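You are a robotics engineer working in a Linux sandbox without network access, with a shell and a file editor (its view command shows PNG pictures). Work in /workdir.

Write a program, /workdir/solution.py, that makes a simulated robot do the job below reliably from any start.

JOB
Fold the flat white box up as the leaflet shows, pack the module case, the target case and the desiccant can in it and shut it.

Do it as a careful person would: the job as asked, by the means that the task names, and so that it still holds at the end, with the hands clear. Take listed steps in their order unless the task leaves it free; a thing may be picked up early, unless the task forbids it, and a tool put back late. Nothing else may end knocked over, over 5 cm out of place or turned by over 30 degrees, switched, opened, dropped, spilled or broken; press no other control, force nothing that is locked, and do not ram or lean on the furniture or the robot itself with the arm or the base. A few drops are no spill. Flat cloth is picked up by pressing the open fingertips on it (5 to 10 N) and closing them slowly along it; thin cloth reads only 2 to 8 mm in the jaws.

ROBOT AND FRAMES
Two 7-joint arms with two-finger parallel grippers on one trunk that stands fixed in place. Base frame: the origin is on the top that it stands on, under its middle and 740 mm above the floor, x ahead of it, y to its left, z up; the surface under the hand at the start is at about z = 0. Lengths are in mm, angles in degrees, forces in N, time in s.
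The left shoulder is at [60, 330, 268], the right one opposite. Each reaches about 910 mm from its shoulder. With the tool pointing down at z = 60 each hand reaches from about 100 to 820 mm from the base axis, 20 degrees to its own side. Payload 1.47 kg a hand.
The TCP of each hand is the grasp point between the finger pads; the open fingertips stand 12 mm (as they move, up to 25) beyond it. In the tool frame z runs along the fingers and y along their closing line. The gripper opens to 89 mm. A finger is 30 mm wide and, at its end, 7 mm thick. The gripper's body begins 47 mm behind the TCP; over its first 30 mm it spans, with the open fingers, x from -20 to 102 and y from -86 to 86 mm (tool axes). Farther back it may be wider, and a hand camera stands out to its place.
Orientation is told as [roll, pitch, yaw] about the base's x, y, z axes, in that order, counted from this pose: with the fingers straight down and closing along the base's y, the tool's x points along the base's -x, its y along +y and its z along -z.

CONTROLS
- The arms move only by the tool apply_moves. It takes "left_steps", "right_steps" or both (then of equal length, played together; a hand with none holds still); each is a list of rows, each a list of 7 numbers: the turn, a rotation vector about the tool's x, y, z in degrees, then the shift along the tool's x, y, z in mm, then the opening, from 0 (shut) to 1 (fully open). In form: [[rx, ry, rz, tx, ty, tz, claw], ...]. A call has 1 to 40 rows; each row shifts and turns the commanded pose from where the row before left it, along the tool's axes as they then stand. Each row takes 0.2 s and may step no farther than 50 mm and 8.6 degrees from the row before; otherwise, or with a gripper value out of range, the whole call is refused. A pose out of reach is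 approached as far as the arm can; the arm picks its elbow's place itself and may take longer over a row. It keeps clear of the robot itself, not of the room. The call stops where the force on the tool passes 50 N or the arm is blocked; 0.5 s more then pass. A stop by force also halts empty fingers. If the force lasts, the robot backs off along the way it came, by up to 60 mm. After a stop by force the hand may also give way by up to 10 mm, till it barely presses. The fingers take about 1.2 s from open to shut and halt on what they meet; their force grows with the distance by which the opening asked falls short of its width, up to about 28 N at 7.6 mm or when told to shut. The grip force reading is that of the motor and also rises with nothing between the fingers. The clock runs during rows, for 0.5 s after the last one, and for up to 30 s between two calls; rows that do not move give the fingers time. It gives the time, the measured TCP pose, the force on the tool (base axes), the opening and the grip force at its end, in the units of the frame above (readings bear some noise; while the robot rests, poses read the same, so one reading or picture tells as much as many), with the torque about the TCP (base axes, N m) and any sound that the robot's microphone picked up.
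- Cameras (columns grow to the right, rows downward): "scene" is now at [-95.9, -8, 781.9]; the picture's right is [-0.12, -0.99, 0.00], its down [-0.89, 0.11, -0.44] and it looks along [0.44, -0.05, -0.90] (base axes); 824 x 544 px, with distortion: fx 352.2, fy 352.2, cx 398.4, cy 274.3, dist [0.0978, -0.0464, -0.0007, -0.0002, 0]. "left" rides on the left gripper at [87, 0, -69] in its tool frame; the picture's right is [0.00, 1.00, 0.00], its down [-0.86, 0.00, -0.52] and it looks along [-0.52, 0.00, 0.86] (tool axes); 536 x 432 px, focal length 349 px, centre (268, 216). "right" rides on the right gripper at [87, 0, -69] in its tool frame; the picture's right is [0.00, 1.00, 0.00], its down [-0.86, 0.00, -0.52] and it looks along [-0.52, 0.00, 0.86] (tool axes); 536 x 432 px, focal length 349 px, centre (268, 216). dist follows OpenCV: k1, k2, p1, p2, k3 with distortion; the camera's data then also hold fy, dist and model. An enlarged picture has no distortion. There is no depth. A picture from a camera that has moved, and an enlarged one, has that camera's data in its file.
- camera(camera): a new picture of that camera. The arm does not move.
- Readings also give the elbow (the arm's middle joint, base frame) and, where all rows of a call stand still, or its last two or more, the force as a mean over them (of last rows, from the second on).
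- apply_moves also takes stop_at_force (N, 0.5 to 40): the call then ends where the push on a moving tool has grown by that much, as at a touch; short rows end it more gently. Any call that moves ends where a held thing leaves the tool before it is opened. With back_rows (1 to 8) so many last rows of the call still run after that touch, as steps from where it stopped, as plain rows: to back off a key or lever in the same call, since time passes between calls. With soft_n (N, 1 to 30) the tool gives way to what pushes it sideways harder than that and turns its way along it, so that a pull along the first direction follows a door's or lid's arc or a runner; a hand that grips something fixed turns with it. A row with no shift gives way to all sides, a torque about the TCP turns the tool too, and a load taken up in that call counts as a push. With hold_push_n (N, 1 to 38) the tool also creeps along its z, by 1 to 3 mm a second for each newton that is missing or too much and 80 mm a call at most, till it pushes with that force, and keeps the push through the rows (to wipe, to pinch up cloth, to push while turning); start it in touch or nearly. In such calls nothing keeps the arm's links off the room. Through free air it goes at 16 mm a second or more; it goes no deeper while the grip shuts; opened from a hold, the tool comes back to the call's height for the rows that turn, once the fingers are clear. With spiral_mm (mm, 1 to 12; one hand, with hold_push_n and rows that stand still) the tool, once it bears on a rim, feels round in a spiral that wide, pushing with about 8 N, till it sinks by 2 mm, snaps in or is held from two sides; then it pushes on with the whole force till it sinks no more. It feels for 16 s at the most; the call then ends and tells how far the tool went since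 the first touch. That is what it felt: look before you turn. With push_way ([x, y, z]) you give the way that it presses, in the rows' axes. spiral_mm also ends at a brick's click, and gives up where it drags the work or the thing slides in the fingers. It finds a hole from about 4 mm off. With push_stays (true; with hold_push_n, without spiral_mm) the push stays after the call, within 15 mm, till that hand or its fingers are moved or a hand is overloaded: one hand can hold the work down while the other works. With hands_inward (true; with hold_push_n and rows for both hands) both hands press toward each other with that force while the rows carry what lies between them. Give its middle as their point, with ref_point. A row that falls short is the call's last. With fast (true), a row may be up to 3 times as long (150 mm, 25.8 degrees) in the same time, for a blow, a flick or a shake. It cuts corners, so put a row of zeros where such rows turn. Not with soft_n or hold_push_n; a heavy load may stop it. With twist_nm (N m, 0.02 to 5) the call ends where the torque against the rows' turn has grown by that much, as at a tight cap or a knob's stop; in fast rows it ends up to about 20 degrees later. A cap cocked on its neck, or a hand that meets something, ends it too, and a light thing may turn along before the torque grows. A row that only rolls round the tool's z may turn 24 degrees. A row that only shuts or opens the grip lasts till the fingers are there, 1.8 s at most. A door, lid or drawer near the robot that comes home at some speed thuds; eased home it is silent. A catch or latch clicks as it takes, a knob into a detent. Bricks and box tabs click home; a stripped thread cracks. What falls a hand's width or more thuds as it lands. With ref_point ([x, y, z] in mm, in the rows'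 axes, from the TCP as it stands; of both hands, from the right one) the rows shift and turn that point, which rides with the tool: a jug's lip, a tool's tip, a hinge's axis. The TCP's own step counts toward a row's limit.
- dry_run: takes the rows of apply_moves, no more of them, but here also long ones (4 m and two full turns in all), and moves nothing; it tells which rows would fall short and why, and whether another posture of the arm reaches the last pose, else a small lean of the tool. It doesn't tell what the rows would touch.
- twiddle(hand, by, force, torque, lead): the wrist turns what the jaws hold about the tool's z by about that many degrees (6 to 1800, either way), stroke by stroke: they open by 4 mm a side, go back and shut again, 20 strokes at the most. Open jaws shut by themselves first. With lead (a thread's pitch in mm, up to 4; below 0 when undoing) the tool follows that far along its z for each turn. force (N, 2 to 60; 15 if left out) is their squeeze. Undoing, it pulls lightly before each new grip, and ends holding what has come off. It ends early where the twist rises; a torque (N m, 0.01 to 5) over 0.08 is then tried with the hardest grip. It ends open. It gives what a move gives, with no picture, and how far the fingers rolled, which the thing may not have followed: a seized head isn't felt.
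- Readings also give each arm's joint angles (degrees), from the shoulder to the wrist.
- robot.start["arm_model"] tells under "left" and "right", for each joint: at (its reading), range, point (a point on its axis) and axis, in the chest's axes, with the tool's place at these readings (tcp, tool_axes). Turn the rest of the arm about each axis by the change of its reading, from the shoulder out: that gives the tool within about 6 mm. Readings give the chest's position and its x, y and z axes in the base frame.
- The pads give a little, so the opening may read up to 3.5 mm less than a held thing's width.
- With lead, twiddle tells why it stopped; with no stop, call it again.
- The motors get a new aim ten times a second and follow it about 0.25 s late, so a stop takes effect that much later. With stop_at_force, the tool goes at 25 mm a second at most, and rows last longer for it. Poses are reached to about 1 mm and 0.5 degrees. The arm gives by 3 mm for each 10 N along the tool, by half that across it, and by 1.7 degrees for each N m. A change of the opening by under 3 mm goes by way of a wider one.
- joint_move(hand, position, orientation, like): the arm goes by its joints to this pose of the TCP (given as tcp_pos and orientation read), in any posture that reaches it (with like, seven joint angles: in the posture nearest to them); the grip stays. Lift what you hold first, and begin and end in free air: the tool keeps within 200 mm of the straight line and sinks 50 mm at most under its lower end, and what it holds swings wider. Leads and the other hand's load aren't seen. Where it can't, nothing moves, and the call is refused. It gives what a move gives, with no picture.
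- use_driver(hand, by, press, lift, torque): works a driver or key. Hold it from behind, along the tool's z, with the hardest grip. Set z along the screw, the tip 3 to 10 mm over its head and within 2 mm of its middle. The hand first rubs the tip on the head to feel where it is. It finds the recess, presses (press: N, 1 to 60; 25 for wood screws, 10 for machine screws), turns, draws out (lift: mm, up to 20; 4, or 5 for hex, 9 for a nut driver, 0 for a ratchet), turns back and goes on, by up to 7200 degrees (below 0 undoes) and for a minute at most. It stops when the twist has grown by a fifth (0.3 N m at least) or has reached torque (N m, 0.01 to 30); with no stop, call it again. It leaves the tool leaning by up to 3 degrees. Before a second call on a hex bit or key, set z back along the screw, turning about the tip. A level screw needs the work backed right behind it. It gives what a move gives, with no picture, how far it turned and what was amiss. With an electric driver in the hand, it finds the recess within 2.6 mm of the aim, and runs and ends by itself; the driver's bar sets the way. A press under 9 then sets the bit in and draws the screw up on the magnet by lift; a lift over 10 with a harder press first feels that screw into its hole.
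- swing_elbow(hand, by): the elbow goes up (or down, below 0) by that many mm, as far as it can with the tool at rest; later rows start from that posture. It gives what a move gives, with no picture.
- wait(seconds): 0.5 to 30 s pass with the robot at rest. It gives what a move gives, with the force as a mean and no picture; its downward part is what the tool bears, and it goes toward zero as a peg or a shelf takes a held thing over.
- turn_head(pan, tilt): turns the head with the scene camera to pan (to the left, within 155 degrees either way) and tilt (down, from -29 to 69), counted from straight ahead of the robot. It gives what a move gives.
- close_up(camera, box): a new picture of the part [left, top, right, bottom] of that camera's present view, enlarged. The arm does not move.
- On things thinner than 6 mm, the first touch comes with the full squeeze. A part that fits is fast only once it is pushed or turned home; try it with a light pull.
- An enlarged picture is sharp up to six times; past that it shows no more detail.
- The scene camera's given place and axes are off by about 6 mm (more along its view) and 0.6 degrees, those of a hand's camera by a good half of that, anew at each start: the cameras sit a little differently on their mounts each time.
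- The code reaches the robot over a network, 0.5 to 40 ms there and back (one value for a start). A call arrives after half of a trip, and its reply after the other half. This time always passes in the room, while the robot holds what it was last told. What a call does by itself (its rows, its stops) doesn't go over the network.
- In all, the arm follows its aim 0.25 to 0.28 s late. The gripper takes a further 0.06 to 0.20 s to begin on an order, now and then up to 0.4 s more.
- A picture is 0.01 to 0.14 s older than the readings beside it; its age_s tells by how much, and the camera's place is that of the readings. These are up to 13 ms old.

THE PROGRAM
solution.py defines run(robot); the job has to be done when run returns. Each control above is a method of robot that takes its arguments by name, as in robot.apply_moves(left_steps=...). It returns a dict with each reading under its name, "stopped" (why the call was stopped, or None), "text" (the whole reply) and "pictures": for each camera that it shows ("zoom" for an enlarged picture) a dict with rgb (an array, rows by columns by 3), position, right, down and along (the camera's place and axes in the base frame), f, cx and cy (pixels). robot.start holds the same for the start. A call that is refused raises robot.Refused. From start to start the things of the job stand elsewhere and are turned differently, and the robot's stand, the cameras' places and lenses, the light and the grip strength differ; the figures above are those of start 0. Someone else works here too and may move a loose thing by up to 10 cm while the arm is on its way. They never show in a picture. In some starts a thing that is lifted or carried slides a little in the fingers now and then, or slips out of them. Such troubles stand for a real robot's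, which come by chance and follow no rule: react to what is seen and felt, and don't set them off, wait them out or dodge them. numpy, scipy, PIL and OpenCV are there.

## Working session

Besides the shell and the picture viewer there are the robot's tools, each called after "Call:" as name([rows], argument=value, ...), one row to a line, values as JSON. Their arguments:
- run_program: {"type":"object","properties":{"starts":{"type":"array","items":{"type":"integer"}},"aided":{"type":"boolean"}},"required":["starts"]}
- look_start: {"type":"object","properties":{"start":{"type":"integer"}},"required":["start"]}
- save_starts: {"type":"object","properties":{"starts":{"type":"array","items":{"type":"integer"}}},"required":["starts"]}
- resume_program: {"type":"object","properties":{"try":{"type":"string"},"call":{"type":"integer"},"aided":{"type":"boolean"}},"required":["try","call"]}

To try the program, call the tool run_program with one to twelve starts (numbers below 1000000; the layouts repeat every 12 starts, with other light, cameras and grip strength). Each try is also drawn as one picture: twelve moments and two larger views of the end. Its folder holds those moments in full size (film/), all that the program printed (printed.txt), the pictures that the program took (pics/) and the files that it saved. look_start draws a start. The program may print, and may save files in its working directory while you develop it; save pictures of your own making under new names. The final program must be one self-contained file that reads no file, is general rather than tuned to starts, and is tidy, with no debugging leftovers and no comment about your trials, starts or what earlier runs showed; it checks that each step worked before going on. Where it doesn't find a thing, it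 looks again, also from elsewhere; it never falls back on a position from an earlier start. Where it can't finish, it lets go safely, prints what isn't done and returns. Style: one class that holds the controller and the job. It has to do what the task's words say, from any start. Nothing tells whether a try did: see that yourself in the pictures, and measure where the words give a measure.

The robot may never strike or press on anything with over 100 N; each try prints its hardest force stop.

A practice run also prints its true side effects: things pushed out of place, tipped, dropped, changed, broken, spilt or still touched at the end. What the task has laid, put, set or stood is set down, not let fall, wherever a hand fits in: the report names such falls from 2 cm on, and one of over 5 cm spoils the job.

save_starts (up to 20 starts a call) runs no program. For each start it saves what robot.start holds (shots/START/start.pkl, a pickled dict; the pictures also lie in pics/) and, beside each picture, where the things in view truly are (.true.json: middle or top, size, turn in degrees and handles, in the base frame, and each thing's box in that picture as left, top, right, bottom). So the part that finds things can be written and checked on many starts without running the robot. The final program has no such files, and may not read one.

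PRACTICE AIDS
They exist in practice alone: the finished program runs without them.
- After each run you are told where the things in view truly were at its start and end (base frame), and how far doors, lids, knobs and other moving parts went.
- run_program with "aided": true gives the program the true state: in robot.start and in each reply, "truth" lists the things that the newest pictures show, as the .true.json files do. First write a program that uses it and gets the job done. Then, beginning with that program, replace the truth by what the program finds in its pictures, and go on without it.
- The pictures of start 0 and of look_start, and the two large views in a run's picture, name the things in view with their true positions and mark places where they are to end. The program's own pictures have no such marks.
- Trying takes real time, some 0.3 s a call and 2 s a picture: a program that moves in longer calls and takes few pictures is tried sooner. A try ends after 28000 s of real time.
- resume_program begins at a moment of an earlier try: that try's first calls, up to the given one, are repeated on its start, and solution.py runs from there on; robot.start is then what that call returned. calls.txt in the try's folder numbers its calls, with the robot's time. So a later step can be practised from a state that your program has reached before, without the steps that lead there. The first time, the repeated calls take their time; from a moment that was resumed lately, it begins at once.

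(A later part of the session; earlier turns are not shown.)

```bash
cd /workdir && cat p2_see.py
```

```text
    # ---------------------------------------------------------------- seeing

    def snapshot(self, hand):
        """A picture from the hand's camera; "green" is above zero on the mat, "cut" on the card's brown edges."""
        picture = self.call("camera", camera=hand)["pictures"][hand]
        rgb = cv2.GaussianBlur(np.float32(picture["rgb"]), (0, 0), 0.7) + 4
        r, g, b = cv2.split(rgb)
        green = np.minimum.reduce([np.log(g * g / (r * b)) - 0.3, 2 * np.log(g / np.maximum(r, b)) - 0.16, g / 42 - 1])
        level = np.median(g[green > 0]) if (green > 0).mean() > 0.02 else 0.7 * np.median(g)
        cut = cv2.morphologyEx(np.log(r / b), cv2.MORPH_TOPHAT, np.ones((11, 11)))
        return dict(hand=hand, rgb=rgb, green=green, cut=cut, light=rgb.min(2) / level, eye=vec(*picture["position"]),
                    axes=np.column_stack([picture[key] for key in ("right", "down", "along")]),
                    f=picture["f"], centre=vec(picture["cx"], picture["cy"]) - 0.5)

    def look_from(self, x, y, z, yaw=180, lean=0, hand="right"):
        self.travel(hand, (vec(x, y, z), tool(yaw, lean), OPEN))
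        return self.snapshot(hand)

    def camera(self, view):
        mount = self.mount[view["hand"]]
        return (view["eye"] + self.bias[view["hand"]] + view["axes"] @ mount[:3],
                view["axes"] @ Rotation.from_rotvec(mount[3:], degrees=True).as_matrix())

    def project(self, view, points):
        eye, axes = self.camera(view)
        local = (points - eye) @ axes
        return view["centre"] + view["f"] * local[..., :2] / np.maximum(local[..., 2:], 1)

    def cast(self, view, pixels, z):
        """Where the rays through these pixels meet the level z."""
        eye, axes = self.camera(view)
        rays = raised((pixels - view["centre"]) / view["f"], 1) @ axes.T
        return eye[:2] + rays[:, :2] * ((z - eye[2]) / np.minimum(rays[:, 2], -0.01))[:, None]

    def sample(self, view, layer, points):
        """What a layer of the view holds at these points of the room; zero outside the picture."""
        pixels = np.array(self.project(view, points), np.float32, ndmin=3)
        return cv2.remap(view[layer], pixels, None, cv2.INTER_LINEAR).squeeze()

    def outline(self):
        """Points, normals and the height of those edges of the box that stand out against the mat by now."""
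        if self.tray:
            return *along_edges(*both(TRAY_EDGE)), RIM
        edges = [*both(LID_EDGE), *both(FRONT_EDGE) * self.flat_front, *[(SIDE_EDGE, s) for s in self.flat_sides]]
        return *along_edges(*edges), CARD

    def search_box(self, views):
        """The (x, y, yaw) at which the outline has most card inside it and most mat outside."""
        points, normals, z = self.outline()
        table = raised(TABLE[::2, ::2], z)
        mat = np.any([self.sample(view, "green", table) > 0 for view in views], axis=0)
        light = np.max([self.sample(view, "light", table) for view in views], axis=0)
        card = (light > (0.2 if self.tray else 0.9)) & ~mat
        best = (-np.inf,)
        for yaw in range(-60, 61, 4) if self.tray else range(-180, 180, 4):
            kernel = np.zeros((171, 171), np.float32)
            for out in (-20, -16, -12, -8, -4, 4, 8, 12, 16, 20):
                index = np.rint(placed(points + out * normals, (0, 0, yaw)) / (2 * CELL)).astype(int) + 85
                np.add.at(kernel, tuple(index.T), -np.sign(out))
            score = cv2.filter2D(np.float32(card) - mat, -1, kernel, borderType=cv2.BORDER_CONSTANT)
            best = max(best, (score.max(), *table.reshape(-1, 3)[score.argmax(), :2], yaw))
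        return vec(*best[1:])

    def edge_pixels(self, view, pose, reach):
        """Which of the outline's points the view shows within this reach, at which pixels, and how high they lie.

        Of a wall that faces the camera it is the foot that stands out against the mat."""
        points, normals, z = self.outline()
        eye = (view["eye"][:2] - pose[:2]) @ turn("z", pose[2])[:2, :2]
        z = np.where(((eye - points) * normals).sum(1) > 0, CARD, z)
        steps = np.linspace(-reach, reach, 41)
        across = raised(placed(points[:, None] + steps[:, None] * normals[:, None], pose), z[:, None])
        card = 2 - np.tanh(8 * self.sample(view, "green", across)) if self.tray else self.sample(view, "light", across)
        inside, outside = (self.sample(view, "green", raised(placed(points + out * normals, pose), z)) > 0
                           for out in (-reach, reach + 3))
        seen = outside & ~inside & (card[:, 0] > 1.25 * card[:, -1])
        drop = card[:, :-2] - card[:, 2:]
        weights = np.maximum(drop - 0.6 * drop.max(1, keepdims=True), 1e-9)
        out = (weights @ steps[1:-1] / weights.sum(1))[:, None]
        return seen, self.project(view, raised(placed(points + out * normals, pose), z))[seen], z[seen]

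    def fit_box(self, views, pose, calibrate=False):
        """Fits the outline to the views, and with it the camera's seat on the hand if asked to.

        Gives the pose and the share of the outline that was seen to agree with it."""
        points, normals, _ = self.outline()
        hand = views[0]["hand"]

        def gaps(values):
            if calibrate:
                self.mount[hand] = values[3:].copy()
            corners, ways = placed(points, values[:3]), placed(normals, (0, 0, values[2]))
            return np.concatenate([((self.cast(view, pixels, z) - corners[seen]) * ways[seen]).sum(1)
                                   for view, (seen, pixels, z) in zip(views, found)]
                                  + [(values[:3] - pose) / 100, self.mount[hand] / (4, 4, 4, 0.4, 0.4, 0.4)])

        values = np.r_[pose, self.mount[hand] if calibrate else ()]
        for reach in (14, 8, 5, 4):
            found = [self.edge_pixels(view, values[:3], reach) for view in views]
            values = least_squares(gaps, values, loss="soft_l1", f_scale=reach / 10).x
        seen = np.concatenate([np.flatnonzero(each[0]) for each in found])
        return values[:3], len(set(seen[np.abs(gaps(values)[:len(seen)]) < 2])) / len(points)

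    def above_box(self, ahead, aside):
        """A place for a look, so far from the middle of the box, that is clear of the mast and the leaflet."""
        return np.clip(placed((0, 0 if self.tray else 60), self.box) + (ahead, aside), (230, -130), (330, 160))

    def locate(self):
        """Finds the box anew, from above where it last was or else from elsewhere, and gives that view."""
        if self.box[1] > 60:
            self.give_way()
        for elsewhere in SURVEY[:3]:
            spot = self.above_box(55, 0)
            view = self.look_from(*spot, 300)
            pose, share = self.fit_box([view], self.search_box([view]))
            self.note(f"located {pose} {share:.2f}")
            if share < 0.5:
                self.give_way()
                pose = self.search_box([view, self.look_from(*elsewhere)])
            self.box = pose
            if share >= 0.5 and np.linalg.norm(self.above_box(55, 0) - spot) < 30:
                return view
            self.give_way()
        raise Failure("the box was not found")

    def calibrate(self, hand, views):
        """Finds how the hand's camera sits from these and more views of the blank, and gives the blank's pose."""
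        for ahead, aside, yaw in ((20, 60, 270), (55, 40, 180), (55, -90, 180), (20, -70, 100)):
            views.append(self.look_from(*self.above_box(ahead, aside), 210, yaw, hand=hand))
        pose, share = self.fit_box(views, self.box, calibrate=True)
        self.note(f"calibrated {hand} {pose} {share:.2f} {self.mount[hand]}")
        if share < 0.6 or np.abs(self.mount[hand]).max() > 20:
            self.mount[hand] = np.zeros(6)
            raise Failure(f"the {hand} camera's views of the blank do not agree")
        return pose

    def check_in_place(self):
        """Makes sure that no camera sees the mat where the box is meant to be."""
        points, normals, z = self.outline()
        inside = raised(placed(points - 5 * normals, self.box), z)
        for hand in HANDS:
            if self.mount[hand].any() and (self.sample(self.snapshot(hand), "green", inside) > 0).sum() > 8:
                raise Failure("the box has shifted")

    def shows_mat(self, view, start, end):
        """Whether the view has the mat behind this line of the box's frame."""
        points = np.linspace(start, end, 15) @ self.axes.T + (*self.box[:2], 0)
        return np.mean(self.sample(view, "green", points) > 0) > 0.6

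    def spot(self, view, name, floor=0.0):
        """The (x, y, yaw) of the thing, if the view shows all of its label or lid."""
        height, face = floor + THINGS[name]["size"][2], THINGS[name]["face"]
        r, g, b = cv2.split(view["rgb"])
        can = name == "desiccant can"
        mask = (r > 1.45 * g) & (g > b) if can else (view["light"] > 0.85) & (b < 1.15 * r) & (view["green"] < 0)
        for contour in cv2.findContours(np.uint8(mask), cv2.RETR_LIST, cv2.CHAIN_APPROX_NONE)[0]:
            if cv2.contourArea(contour, oriented=True) > -100:
                continue
            points = np.float32(self.cast(view, contour[:, 0], height))
            middle, size, yaw = cv2.minAreaRect(points)
            if not np.allclose(sorted(size, reverse=True), face, rtol=0.05, atol=2.5):
                continue
            pose = vec(*middle, yaw + 90 * (size[0] < size[1]))
            corners = placed(rectangle(face[0] + 7, face[1] + 7), pose)
            border = raised(np.linspace(corners, np.roll(corners, 1, axis=0), 8), height)
            red, _, blue = np.median(self.sample(view, "rgb", border), axis=(0, 1))
            dark = np.median(self.sample(view, "light", border)) < 0.5
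            filled = cv2.contourArea(cv2.convexHull(points)) / np.prod(size)
            if 0.74 < filled < 0.87 if can else filled > 0.92 and (dark if name == "module case" else blue > 1.25 * red):
                return pose
        return None

    def spot_in(self, views, name):
        """The thing's pose in the nearest of the views that show it."""
        found = [(view, self.spot(view, name)) for view in views]
        found = [(np.linalg.norm(pose[:2] - view["eye"][:2]), *pose) for view, pose in found if pose is not None]
        return vec(*min(found)[1:]) if found else None

    def footprint(self, name, margin=0.0):
        length, width, _ = THINGS[name]["size"]
        return covered(placed(rectangle(length + 2 * margin, width + 2 * margin), self.things[name]))

    def chart(self, views):
        """Notes which cells of the table are taken by the leaflet and by whatever else has to stay as it is."""
        mat, thin = np.zeros((2, *TABLE.shape[:2]), bool)
        for view in views:
            dark = view["light"] < 0.72 * cv2.morphologyEx(view["light"], cv2.MORPH_CLOSE, np.ones((9, 9)))
            amid_mat = cv2.blur(np.float32(view["green"] > 0), (21, 21)) > 0.7
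            view["thin"] = cv2.dilate(np.float32(dark & amid_mat), None)
            mat |= self.sample(view, "green", raised(TABLE, 0)) > 0.05
            thin |= self.sample(view, "thin", raised(TABLE, 1)) > 0.5
        x, y = TABLE.transpose(2, 0, 1)
        mat = ndimage.binary_opening(mat, iterations=2)
        half = np.array(FRONT_EDGE + SIDE_EDGE + LID_EDGE)
        blank = distance_to(covered(placed(np.vstack([half, half[::-1] * (-1, 1)]), self.box))) < 12
        loose = np.any([blank] + [self.footprint(name, 20) for name in self.things], axis=0)
        self.taken = (thin | ~mat) & ~loose & (x > 150) & ((y < 300) | (x > 330))
        on_mat = covered(cv2.convexHull(np.float32(TABLE[mat]))[:, 0])
        self.leaflet = distance_to(distance_to(distance_to(self.taken & on_mat) < -50) < 60)

    def room(self, but=None):
        """For each cell of the table, how far it is from all that lies there but the box and this thing."""
        return distance_to(np.any([self.taken] + [self.footprint(n) for n in self.things if n != but], axis=0))

    def survey(self):
        """Looks the table over for the blank, the three things and the free room."""
        for hand, place, axes in (("left", ASIDE, tool(PARK["left"][1])), ("right", (400, -380, 340), tool(180))):
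            self.move(hand, self.shifted(hand, UP * max(0, 330 - self.aim[hand][0][2]))[:2] + (0.0,))
            self.jump(hand, vec(*place), axes)
        views = [self.look_from(*spot) for spot in SURVEY[4::-1]]
        self.box, _ = self.fit_box(views, self.search_box(views))
        self.box = self.calibrate("right", views)
        for spot in SURVEY[5:]:
            if any(self.spot_in(views, name) is None for name in THINGS):
                views.append(self.look_from(*spot))
        self.things = {name: self.spot_in(views, name) for name in THINGS}
        for name, pose in self.things.items():
            if pose is None:
                raise Failure(f"the {name} was not found")
        self.chart(views)
```

```bash
cd /workdir && cat p5_pack.py p6_shut.py p7_run.py dev.py lg.sh tr.sh mk2.sh
```

```text
    # ---------------------------------------------------------------- the things

    def find(self, name):
        """Looks for the thing where it last was, and then all over the table."""
        base = self.shoulder("right")[:2]
        out = self.things[name][:2] - base + (30, 0)
        above = base + out * np.clip(np.linalg.norm(out), 290, 500) / np.linalg.norm(out)
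        for spot in [(*above, 300, 180 + heading(out) / 2)] + SURVEY[1:] + SURVEY[:1]:
            pose = self.spot(self.look_from(*spot), name)
            if pose is not None:
                self.things[name] = pose
                return
            self.give_way()
        raise Failure(f"the {name} was not found")

    def grasp(self, name, yaw, lean, lift=0.0):
        """The waypoint with the open fingers round the thing, or so far above it; lean is toward the camera."""
        axes, width = turn("z", yaw) @ tool(0, -lean), THINGS[name]["size"][1]
        tips = vec(*self.things[name][:2], 5.5 + 13.5 * abs(unit(lean)[1]) + lift)
        return tips - tip_length(width) * axes[:, 2], axes, width + 22

    def approach(self, name):
        """The yaw and the lean at which the hand has the most room to take the thing."""
        room, choices = self.room(but=name), []
        for spin, lean in product(range(0, 360, 15 if name == "desiccant can" else 180), (0, 10, -10, -20, -30)):
            yaw = self.things[name][2] + spin
            place, axes, width = waypoint = self.grasp(name, yaw, lean)
            fingers = placed(rectangle(2 * HALF_FINGER, width + 2 * BAR), (*self.things[name][:2], yaw))
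            housing = place + np.array([(-55, 0, -100), (0, -70, -50), (0, 70, -50)]) @ axes.T
            gap = min(self.margin("right", waypoint)[0], room[cells(fingers)].min() + 20,
                      min(self.leaflet[cells(housing[:, :2])]) + 15, 25)
            choices.append((gap - (0.1 * lean if lean >= 0 else 5 - 0.2 * lean), spin, lean))
        self.note(f"approach {name} {self.things[name]} {np.array(max(choices))}")
        return max(choices)[1:]

    def pick(self, name):
        """Takes the thing, after a last look from close above it, and gives the hand's yaw and lean."""
        hand = "right"
        for _ in range(4):
            spin, lean = self.approach(name)
            yaw = self.things[name][2] + spin
            self.travel(hand, self.grasp(name, yaw, lean, 60), 120)
            pose = self.spot(self.snapshot(hand), name)
            if pose is not None and np.linalg.norm(pose[:2] - self.things[name][:2]) < 20:
                if name != "desiccant can":
                    yaw += (pose[2] - yaw + 90) % 180 - 90
                self.things[name] = pose
                self.move(hand, self.grasp(name, yaw, lean, 32), step=12)
                if not self.feel(hand, self.grasp(name, yaw, lean), force=4, step=4):
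                    self.pinch(hand, THINGS[name]["size"][1] - 1, "the " + name, 4)
                    self.load = name, pose, yaw, lean
                    return yaw, lean
            self.find(name)
        raise Failure(f"the {name} could not be taken")

    def set_down(self, name, yaw, lean, floor=0.0):
        """Lowers the thing till it stands at its place, and lets go."""
        hand = "right"
        self.move(hand, self.grasp(name, yaw, lean, floor + 12)[:2] + (0.0,), step=8, laden=True)
        self.feel(hand, self.grasp(name, yaw, lean, floor - 5)[:2] + (0.0,))
        self.note("set", hand)
        self.load = None
        self.grip(hand, THINGS[name]["size"][1] + 9)
        self.move(hand, self.shifted(hand, 55 * UP))

    def free_place(self, points, wish, room, allowed=True):
        """The place nearest to the wish at which a thing with this outline has room."""
        places = TABLE[::2, ::2][np.broadcast_to(allowed, TABLE.shape[:2])[::2, ::2]]
        places = places[np.linalg.norm(places - wish, axis=1) < 400]
        lack = np.maximum(0, -room[cells(places[:, None] + points)].min(1))
        return places[np.argmin(np.linalg.norm(places - wish, axis=1) + 20 * lack)]

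    def set_aside(self, name):
        """Moves the thing to a free place that is out of the way and easy to reach."""
        yaw, lean = self.pick(name)
        pose, (length, width, _) = self.things[name], THINGS[name]["size"]
        base = self.shoulder("right")[:2]
        handy = (np.linalg.norm(TABLE - base, axis=2) > 275) & (TABLE[..., 0] > 200) & (self.leaflet > 90)
        corners = placed(rectangle(length, width), (0, 0, pose[2]))
        points = np.linspace(corners, np.roll(corners, 1, axis=0), 5).reshape(-1, 2)
        room = np.minimum(self.room(but=name) - 22, self.work_room() - 20)
        place = self.free_place(points, base + 300 * unit(heading(pose[:2] - base)), room, handy)
        swing = heading(place - base) - heading(pose[:2] - base)
        self.things[name], yaw = vec(*place, pose[2] + swing), yaw + swing
        self.note(f"aside {place}")
        goal = self.grasp(name, yaw, lean, 33)[:2] + (0.0,)
        self.travel("right", goal, goal[0][2], laden=True)
        self.set_down(name, yaw, lean)

    def work_room(self):
        """For each cell of the table, how far it is from the room that the folding takes."""
        return distance_to(covered(placed(rectangle(290, 510) + (0, 65), self.work)))

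    def clear_space(self):
        """Chooses the work place and takes the things to be packed out of it."""
        points = np.vstack([along_edges(*both(FRONT_EDGE + SIDE_EDGE + LID_EDGE))[0][::4],
                            [(150, 0), (132, -110), (132, 110), (-15, -182), (15, -182)]])
        self.work = vec(*self.free_place(points, WORK, distance_to(self.taken) - 5), 0)
        self.note(f"work {self.work}")
        for name in THINGS:
            if self.work_room()[self.footprint(name)].min() < 5:
                self.set_aside(name)

    def packed(self, view, name):
        """Whether the view shows the thing lying on the tray's floor, clear of the ways of the wings and the flap."""
        pose = self.spot(view, name, CARD)
        if pose is None:
            return False
        self.things[name] = pose
        corners = (placed(rectangle(*THINGS[name]["size"][:2]), pose) - self.box[:2]) @ self.axes[:2, :2]
        self.note(f"{name} at {corners.mean(0)} {pose[2]:.0f}")
        return np.all(np.abs(corners - (0, 6)) < (78, 71))

    def put_in(self, name):
        hand, base = "right", self.shoulder("right")[:2]
        if self.approach(name)[1] < 0:
            self.set_aside(name)
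        yaw, lean = self.pick(name)
        for place, turned, lift in ((base + 290 * unit(heading(self.things[name][:2] - base)), yaw, 33),
                                    (placed((36, -150), self.box), self.box[2] + 90, 57),
                                    (placed(THINGS[name]["home"], self.box), self.box[2] + 90, 57)):
            self.things[name] = vec(*place, turned)
            goal = self.grasp(name, turned, lean, lift)[:2] + (0.0,)
            self.travel(hand, goal, goal[0][2] - lift + 33, laden=True)
        self.check_in_place()
        self.set_down(name, turned, lean, CARD)

    def pack(self):
        for _ in range(len(THINGS) + 3):
            view = self.slide_tray(*PACKING)
            missing = [name for name in THINGS if not self.packed(view, name)]
            if not missing:
                return
            self.put_in(missing[0])
        raise Failure(f"the {missing[0]} does not lie in the tray")

    # ---------------------------------------------------------------- shutting

    def shut(self):
        back, front = "left", "right"

        def behind(angle):
            b, z = (WALL + LID) * unit(angle) + (END + BAR + 2, -20)
            return self.at(45, b, z, tool(180))

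        def on_lid(gap, along, lean=0.0, width=0.0, a=0.0):
            b, z = vec(END, WALL + CARD / 2) + along * unit(180 - gap) + CARD / 2 * unit(90 - gap)
            return self.at(a, b, z, tool(180, 0, lean), width, (0, width / 2 + PLATE * (gap > lean)))

        def astride(lean, b=84.5):
            return self.at(0, b, 31, tool(180, 0, lean), OPEN, (0, -OPEN / 2))

        def guide(b, z=49.5, lean=10.0):
            return self.at(15, b, z, tool(90, 0, -lean), 0, (-HALF_FINGER, 0))

        self.hold_front(*PACKING)
        self.travel(back, behind(28), 190)
        self.move(back, *map(behind, range(32, 90, 8)), step=12)
        self.note("upright", back)
        self.move(back, on_lid(80, 130, 5, a=45), on_lid(70, 130, 12, a=45), on_lid(62, 130, 16, a=45), step=8)
        self.note("broken", back)
        self.grip(front, 20)
        self.move(front, self.at(0, -EAR, 48, tool(180), 20), self.at(0, -120, 55, tool(180, 0, -10)), step=10)
        self.travel(front, guide(-95, 20, 20), 70)
        self.move(front, guide(-83.5, 20, 20), step=4)
        self.note("stop", front)
        for gap in (52, 45, 38):
            self.move(back, on_lid(gap, 130, 16, a=gap - 20), step=8)
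            self.note("over", back)
        self.move(back, on_lid(28, 90, 18, 50), on_lid(20, 66, 22, OPEN), astride(19, 95), step=8)
        self.move(back, astride(18.5), step=3)
        self.note("backed", back)
        self.move(front, guide(-100, 30, 20), guide(-105), step=8)
        for b in (-75, -64):
            self.move(front, guide(b), step=3)
            self.note("guide", front, back)
        for lean in (15, 13, 11):
            self.move(back, astride(lean), angle=1)
            self.note("tuck", front, back)
        for b in (-68, -72, -85):
            self.move(front, guide(b), step=3)
            self.note("off", front, back)
        self.move(front, guide(-85, 76), guide(-40, 76), step=12)
        self.move(front, guide(-40, 56), step=4)
        self.note("second", front, back)
        self.move(back, self.shifted(back, 40 * UP + 15 * self.axes[:, 1]), step=8)
        self.move(front, guide(-40, 47), step=1.5)
        self.note("down", front)
        self.dwell(6)
        self.move(front, guide(-40, 70), step=6)
        self.park(back)
        view = self.locate()
        flap_in = self.shows_mat(view, (-50, -END - 7, RIM), (50, -END - 7, RIM))
        lid_down = self.shows_mat(self.look_from(*self.above_box(55, -40), 150), (-WING, -68, RIM + 10), (-WING, -45, RIM + 10))
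        self.note(f"shut {flap_in} {lid_down}")
        self.park(front)
        if not (flap_in and lid_down):
            raise Failure("the lid does not stay down with its flap inside")

    # ---------------------------------------------------------------- the job

    def withdraw(self):
        """Puts back what is being carried, lets go of everything and brings both hands clear."""
        self.holder = None
        self.settle(*HANDS)
        if self.load and self.state["right_width"] > 15:
            name, pose, yaw, lean = self.load
            self.things[name] = pose
            with suppress(Failure):
                self.travel("right", self.grasp(name, yaw, lean, 33)[:2] + (0.0,), 78)
                self.set_down(name, yaw, lean)
        self.load = None
        for hand in HANDS:
            with suppress(Failure):
                if 1 < self.state[hand + "_width"] < 70:
                    self.grip(hand, self.state[hand + "_width"] + 16)
                self.move(hand, self.shifted(hand, 45 * UP), step=12)
        for hand in 2 * sorted(HANDS, key=lambda h: -self.aim[h][0][0]):
            with suppress(Failure):
                self.park(hand, self.aim[hand][0][2])

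    def attempt(self, step, *args):
        """Does a step; if it goes wrong, lets go, finds the box again and begins the step anew."""
        for tried in range(TRIES):
            try:
                if tried and self.work is not None:
                    self.locate()
                return step(*args)
            except (Failure, self.robot.Refused) as trouble:
                self.note(f"TROUBLE {str(trouble)[:90]}", *HANDS)
                self.withdraw()
                if tried == TRIES - 1:
                    raise Failure(str(trouble)) from trouble

    def run(self):
        stages = {
            "finding the box and the things to pack": [(self.survey,), (self.clear_space,)],
            "folding the sides up": [(self.fold_sides,)],
            "folding the ears in": [(self.fold_ears, 1), (self.fold_ears, -1)],
            "raising the front wall": [(self.crease_roll,), (self.raise_front,)],
            "locking the front wall": [(self.lock_front,)],
            "raising the lid": [(self.crease_back,)],
            "folding the wings and the flap": [(self.fold_wing, 1), (self.fold_wing, -1), (self.bend_flap,)],
            "packing": [(self.pack,)],
            "shutting the box": [(self.shut,)],
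        }
        for done, steps in enumerate(stages.values()):
            try:
                for step in steps:
                    self.attempt(*step)
            except Failure as trouble:
                print(f"Stopped because {trouble}. Not done: {', '.join(list(stages)[done:])}.")
                return
        print("The box is folded, packed and shut.")

import builtins,pickle,zlib,base64,traceback
np.set_printoptions(precision=1,suppress=True,linewidth=170)
_log=open('log.txt','w')
def log(*a,**k): builtins.print(*a,**k,file=_log,flush=True)
AB={'left side':'LS','right side':'RS','left front ear':'LF','right front ear':'RF','left back ear':'LB','right back ear':'RB','front wall':'FW','wall top':'WT','inner wall':'IW','back wall':'BW','lid':'LID','left lid wing':'LW','right lid wing':'RW','lid flap':'FL'}
ARM={'left': {'at': [32.08, -10.85, 6.61, 109.83, 1.21, 80.94, -141.62], 'range': [[-175.0, 175.0], [-116.0, 118.0], [-175.0, 175.0], [-3.0, 181.0], [-175.0, 175.0], [-95.0, 178.0], [-175.0, 175.0]], 'point': [[60.0, 330.0, 0.0], [60.0, 330.0, 0.0], [13.3, 359.3, 287.8], [53.4, 327.0, 297.6], [327.1, 108.1, 320.3], [327.1, 108.1, 320.3], [386.7, 60.9, 223.3]], 'axis': [[0.0, 0.0, -1.0], [0.5312, 0.8473, 0.0], [0.1595, -0.1, -0.9821], [0.6234, 0.7816, 0.0217], [-0.7742, 0.6131, 0.1572], [0.6209, 0.7839, 0.0008], [-0.0007, -0.0005, 1.0]], 'slides': [False, False, False, False, False, False, False], 'tcp': [386.9, 61.0, 73.5], 'tool_axes': [[-1.0, 0.0, -0.0007], [0.0, 1.0, 0.0005], [0.0007, 0.0005, -1.0]]}, 'right': {'at': [-64.3, -13.72, 41.06, 111.21, 9.11, 79.35, 154.26], 'range': [[-175.0, 175.0], [-116.0, 118.0], [-175.0, 175.0], [-3.0, 181.0], [-175.0, 175.0], [-95.0, 178.0], [-175.0, 175.0]], 'point': [[60.0, -330.0, 0.0], [60.0, -330.0, 0.0], [29.9, -267.4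, 284.7], [77.6, -287.1, 294.1], [398.8, -428.5, 306.0], [398.8, -428.5, 306.0], [467.3, -461.5, 209.0]], 'axis': [[0.0, 0.0, 1.0], [0.9011, 0.4337, 0.0], [-0.1028, 0.2137, 0.9715], [0.4027, 0.902, -0.1557], [0.8851, -0.4271, -0.1848], [0.4346, 0.9006, -0.0001], [-0.0001, -0.0001, -1.0]], 'slides': [False, False, False, False, False, False, False], 'tcp': [467.3, -461.5, 59.2], 'tool_axes': [[-1.0, 0.0003, 0.0001], [0.0003, 1.0, -0.0001], [-0.0001, -0.0001, -1.0]]}}
DEV={'left':0,'right':0}
class Dev(BoxPacker):
    show=list(AB.values())
    def __init__(s,robot,n=0):
        s.n=n; s.truth=robot.start.get('truth') or []
        robot.start.setdefault('arm_model',ARM); robot.start.setdefault('chest position',[0,0,268])
        super().__init__(robot)
        for h in HANDS:
            if s.state[h+'_finger_force']>10: s.aim[h]=s.aim[h][:2]+(0.0,)
    def call(s,name,**k):
        old=s.state
        try: r=super().call(name,**k)
        except s.robot.Refused as e: log('REFUSED',name,e); raise
        pass; s.n+=1; s.truth=r.get('truth') or s.truth
        x=[l for l in r['text'].split('\n') if l.strip() and not l.startswith(('left_','right_','time_s','chest','head pan','left joints allow','right joints allow','stops so far'))]
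        if 'left_elbow' in r and name!='camera':
            if r['left_elbow'][1]>418: log(f'  <{s.n}> ELBOW',r['left_elbow'])
            for h in HANDS:
                d=np.linalg.norm(s.body(h,s.pose(h)+(0,))[0]-r[h+'_elbow'])
                if abs(d-DEV[h])>70 or name=='swing_elbow' and h==k['hand']: DEV[h]=d; log(f'  <{s.n}> swing {h} {d:.0f}',s.pose(h)[0],r[h+'_joint angles'],*((f"by {k['by']:.0f} from J3 {old[h+'_joint angles'][2]} {r['time_s']-old['time_s']:.1f}s",s.pose(h)[0]-s.aim[h][0]) if name=='swing_elbow' else ()))
        if x and name not in('camera','close_up') and 'as was asked' not in x[0]: log(f'  <{s.n}>',' | '.join(x).replace('(the readings are from after the stop); the commanded pose is now the measured one','')[:200])
        return r
    def move_both(s,paths,*a,**k):
        r=super().move_both(paths,*a,**k)
        if r and 'short' in r: log(f'  <{s.n}> SHORT',[(h,s.pose(h)[0]-paths[h][-1][0],s.state[h+'_joint angles']) for h in paths])
        return r
    def parts(s):
        T={t['name'][15:]:t for t in s.truth if t['name'].startswith('flat')}
        if 'back wall' not in T and 'lid' in T and s.box is not None:
            p=s.axes.T@(vec(*T['lid']['pivot'])-vec(*s.box[:2],0)); T['back wall']={'now':heading((p[1]-END,p[2]-1.6))}
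        return T
    def note(s,tag,*hands):
        T=s.parts()
        log(f"[{s.n} {s.state['time_s']:.0f}s] {tag}",*[f"{h[0]} at{s.where(h)} F{s.axes.T@s.force(h)} w{s.state[h+'_width']}" for h in hands if s.box is not None],*(['|',' '.join(f"{a}={T[k]['now']:.0f}" for k,a in AB.items() if k in T and abs(T[k]['now'])>1.5 and a in s.show),*[a+'?' for k,a in AB.items() if k not in T and a in s.show],*(([int(x) for x in T['']['centre']],T['']['yaw'],T['']['tilt']) if '' in T else ())] if T else []))
    def snap(s,tag='',b=30,size=230):
        if not hasattr(s,'scene'): s.scene=s.robot.start['pictures'].get('scene') or s.call('camera',camera='scene')['pictures']['scene']
        c=s.scene; d=vec(*s.box[:2],0)+s.axes@vec(0,b,30)-c['position']; z=d@c['along']
        x,y=c['cx']+c['f']*(d@c['right'])/z,c['cy']+c['f']*(d@c['down'])/z; r=c['f']*size/z
        s.call('close_up',camera='scene',box=[int(max(0,x-r)),int(max(0,y-r*.66)),int(min(824,x+r)),int(min(544,y+r*.66))]); s.note('snap '+tag)
    def attempt(s,step,*a,**k):
        s.save(); s.note(f"STEP {getattr(step,'__name__','')} {a}"); return super().attempt(step,*a,**k)
    def save(s):
        d={k:v for k,v in s.__dict__.items() if k not in('robot','state','truth','scene','leaflet')}
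        d['t']=s.state['time_s']
        if s.leaflet is not None: d['leaflet']=s.leaflet<0
        open(f'state_{s.n}.z','wb').write(zlib.compress(pickle.dumps(d)))
    def restore(s,texts):
        D=[pickle.loads(zlib.decompress(base64.b64decode(t))) for t in texts]
        s.__dict__.update(min(D,key=lambda d:abs(d.get('t',s.state['time_s'])-s.state['time_s'])*10+sum(np.linalg.norm(d['aim'][h][0]-d['bias'][h]-s.state[h+'_tcp_pos']) for h in HANDS)))
        if s.leaflet is not None: s.leaflet=distance_to(s.leaflet)
def run(robot):
    c=Dev(robot)
    if STATES and robot.start['time_s']>1: c.restore(STATES)
    try: stage(c)
    except Failure as e: log('FAIL',e)
    except Exception: log(traceback.format_exc())
    c.save(); log('END',c.n)
#!/bin/bash
# lg.sh run start [from-pattern] [width]
grep -vE "swing|can: row [0-9]*$" runs/$1_start$2/log.txt | sed -n "/${3:-.}/,\$p" | sed 's/  */ /g; s/the force on the tool passed its limit/LIMIT/; s/\[ /[/g; s/ [A-Z]*?//g; s/ [LR][SFB]=[-0-9]*//g; s/out of reach, approached as far as the arm can/OOR/' | cut -c1-${4:-150}
#!/bin/bash
# tr.sh run : troubles and stops of every start, with the step they came in
for d in runs/$1_start*; do echo "== ${d#*start} $(tail -1 $d/log.txt) $(tail -1 $d/printed.txt | cut -c1-50)"; awk '/STEP/{s=$4 $5} /TROUBLE|passed its limit|REFUSED|Traceback|Error|ELBOW|SHORT|blocked/{print s, $0}' $d/log.txt | sed 's/  */ /g; s/the force on the tool passed its l[imt]*/LIMIT/; s/\[ /[/g; s/ l at\[.*//' | cut -c1-${2:-130} | head -${3:-8}; done
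#!/bin/bash
# ./mk2.sh [runs/NNN_startK/state_N.z ...]  -> dev solution.py (with saved controller states for resumes; the nearest one is taken)
cd /workdir; cat p[0-7]_*.py > job.py; cat job.py dev.py st.py > solution.py; echo "STATES=[]" >> solution.py
for f in "$@"; do echo "STATES.append('$(base64 -w0 $f)')" >> solution.py; done; python3 -m py_compile solution.py; date +%T
```

```bash
cd /workdir; ls runs | tail -20
```

```text
055_start25
055_start26
055_start31
055_start32
055_start34
056_start31
057_start26
058_start31
059_start26
060_start24
060_start25
060_start26
060_start27
060_start28
060_start29
060_start30
060_start31
060_start33
060_start34
060_start35
```

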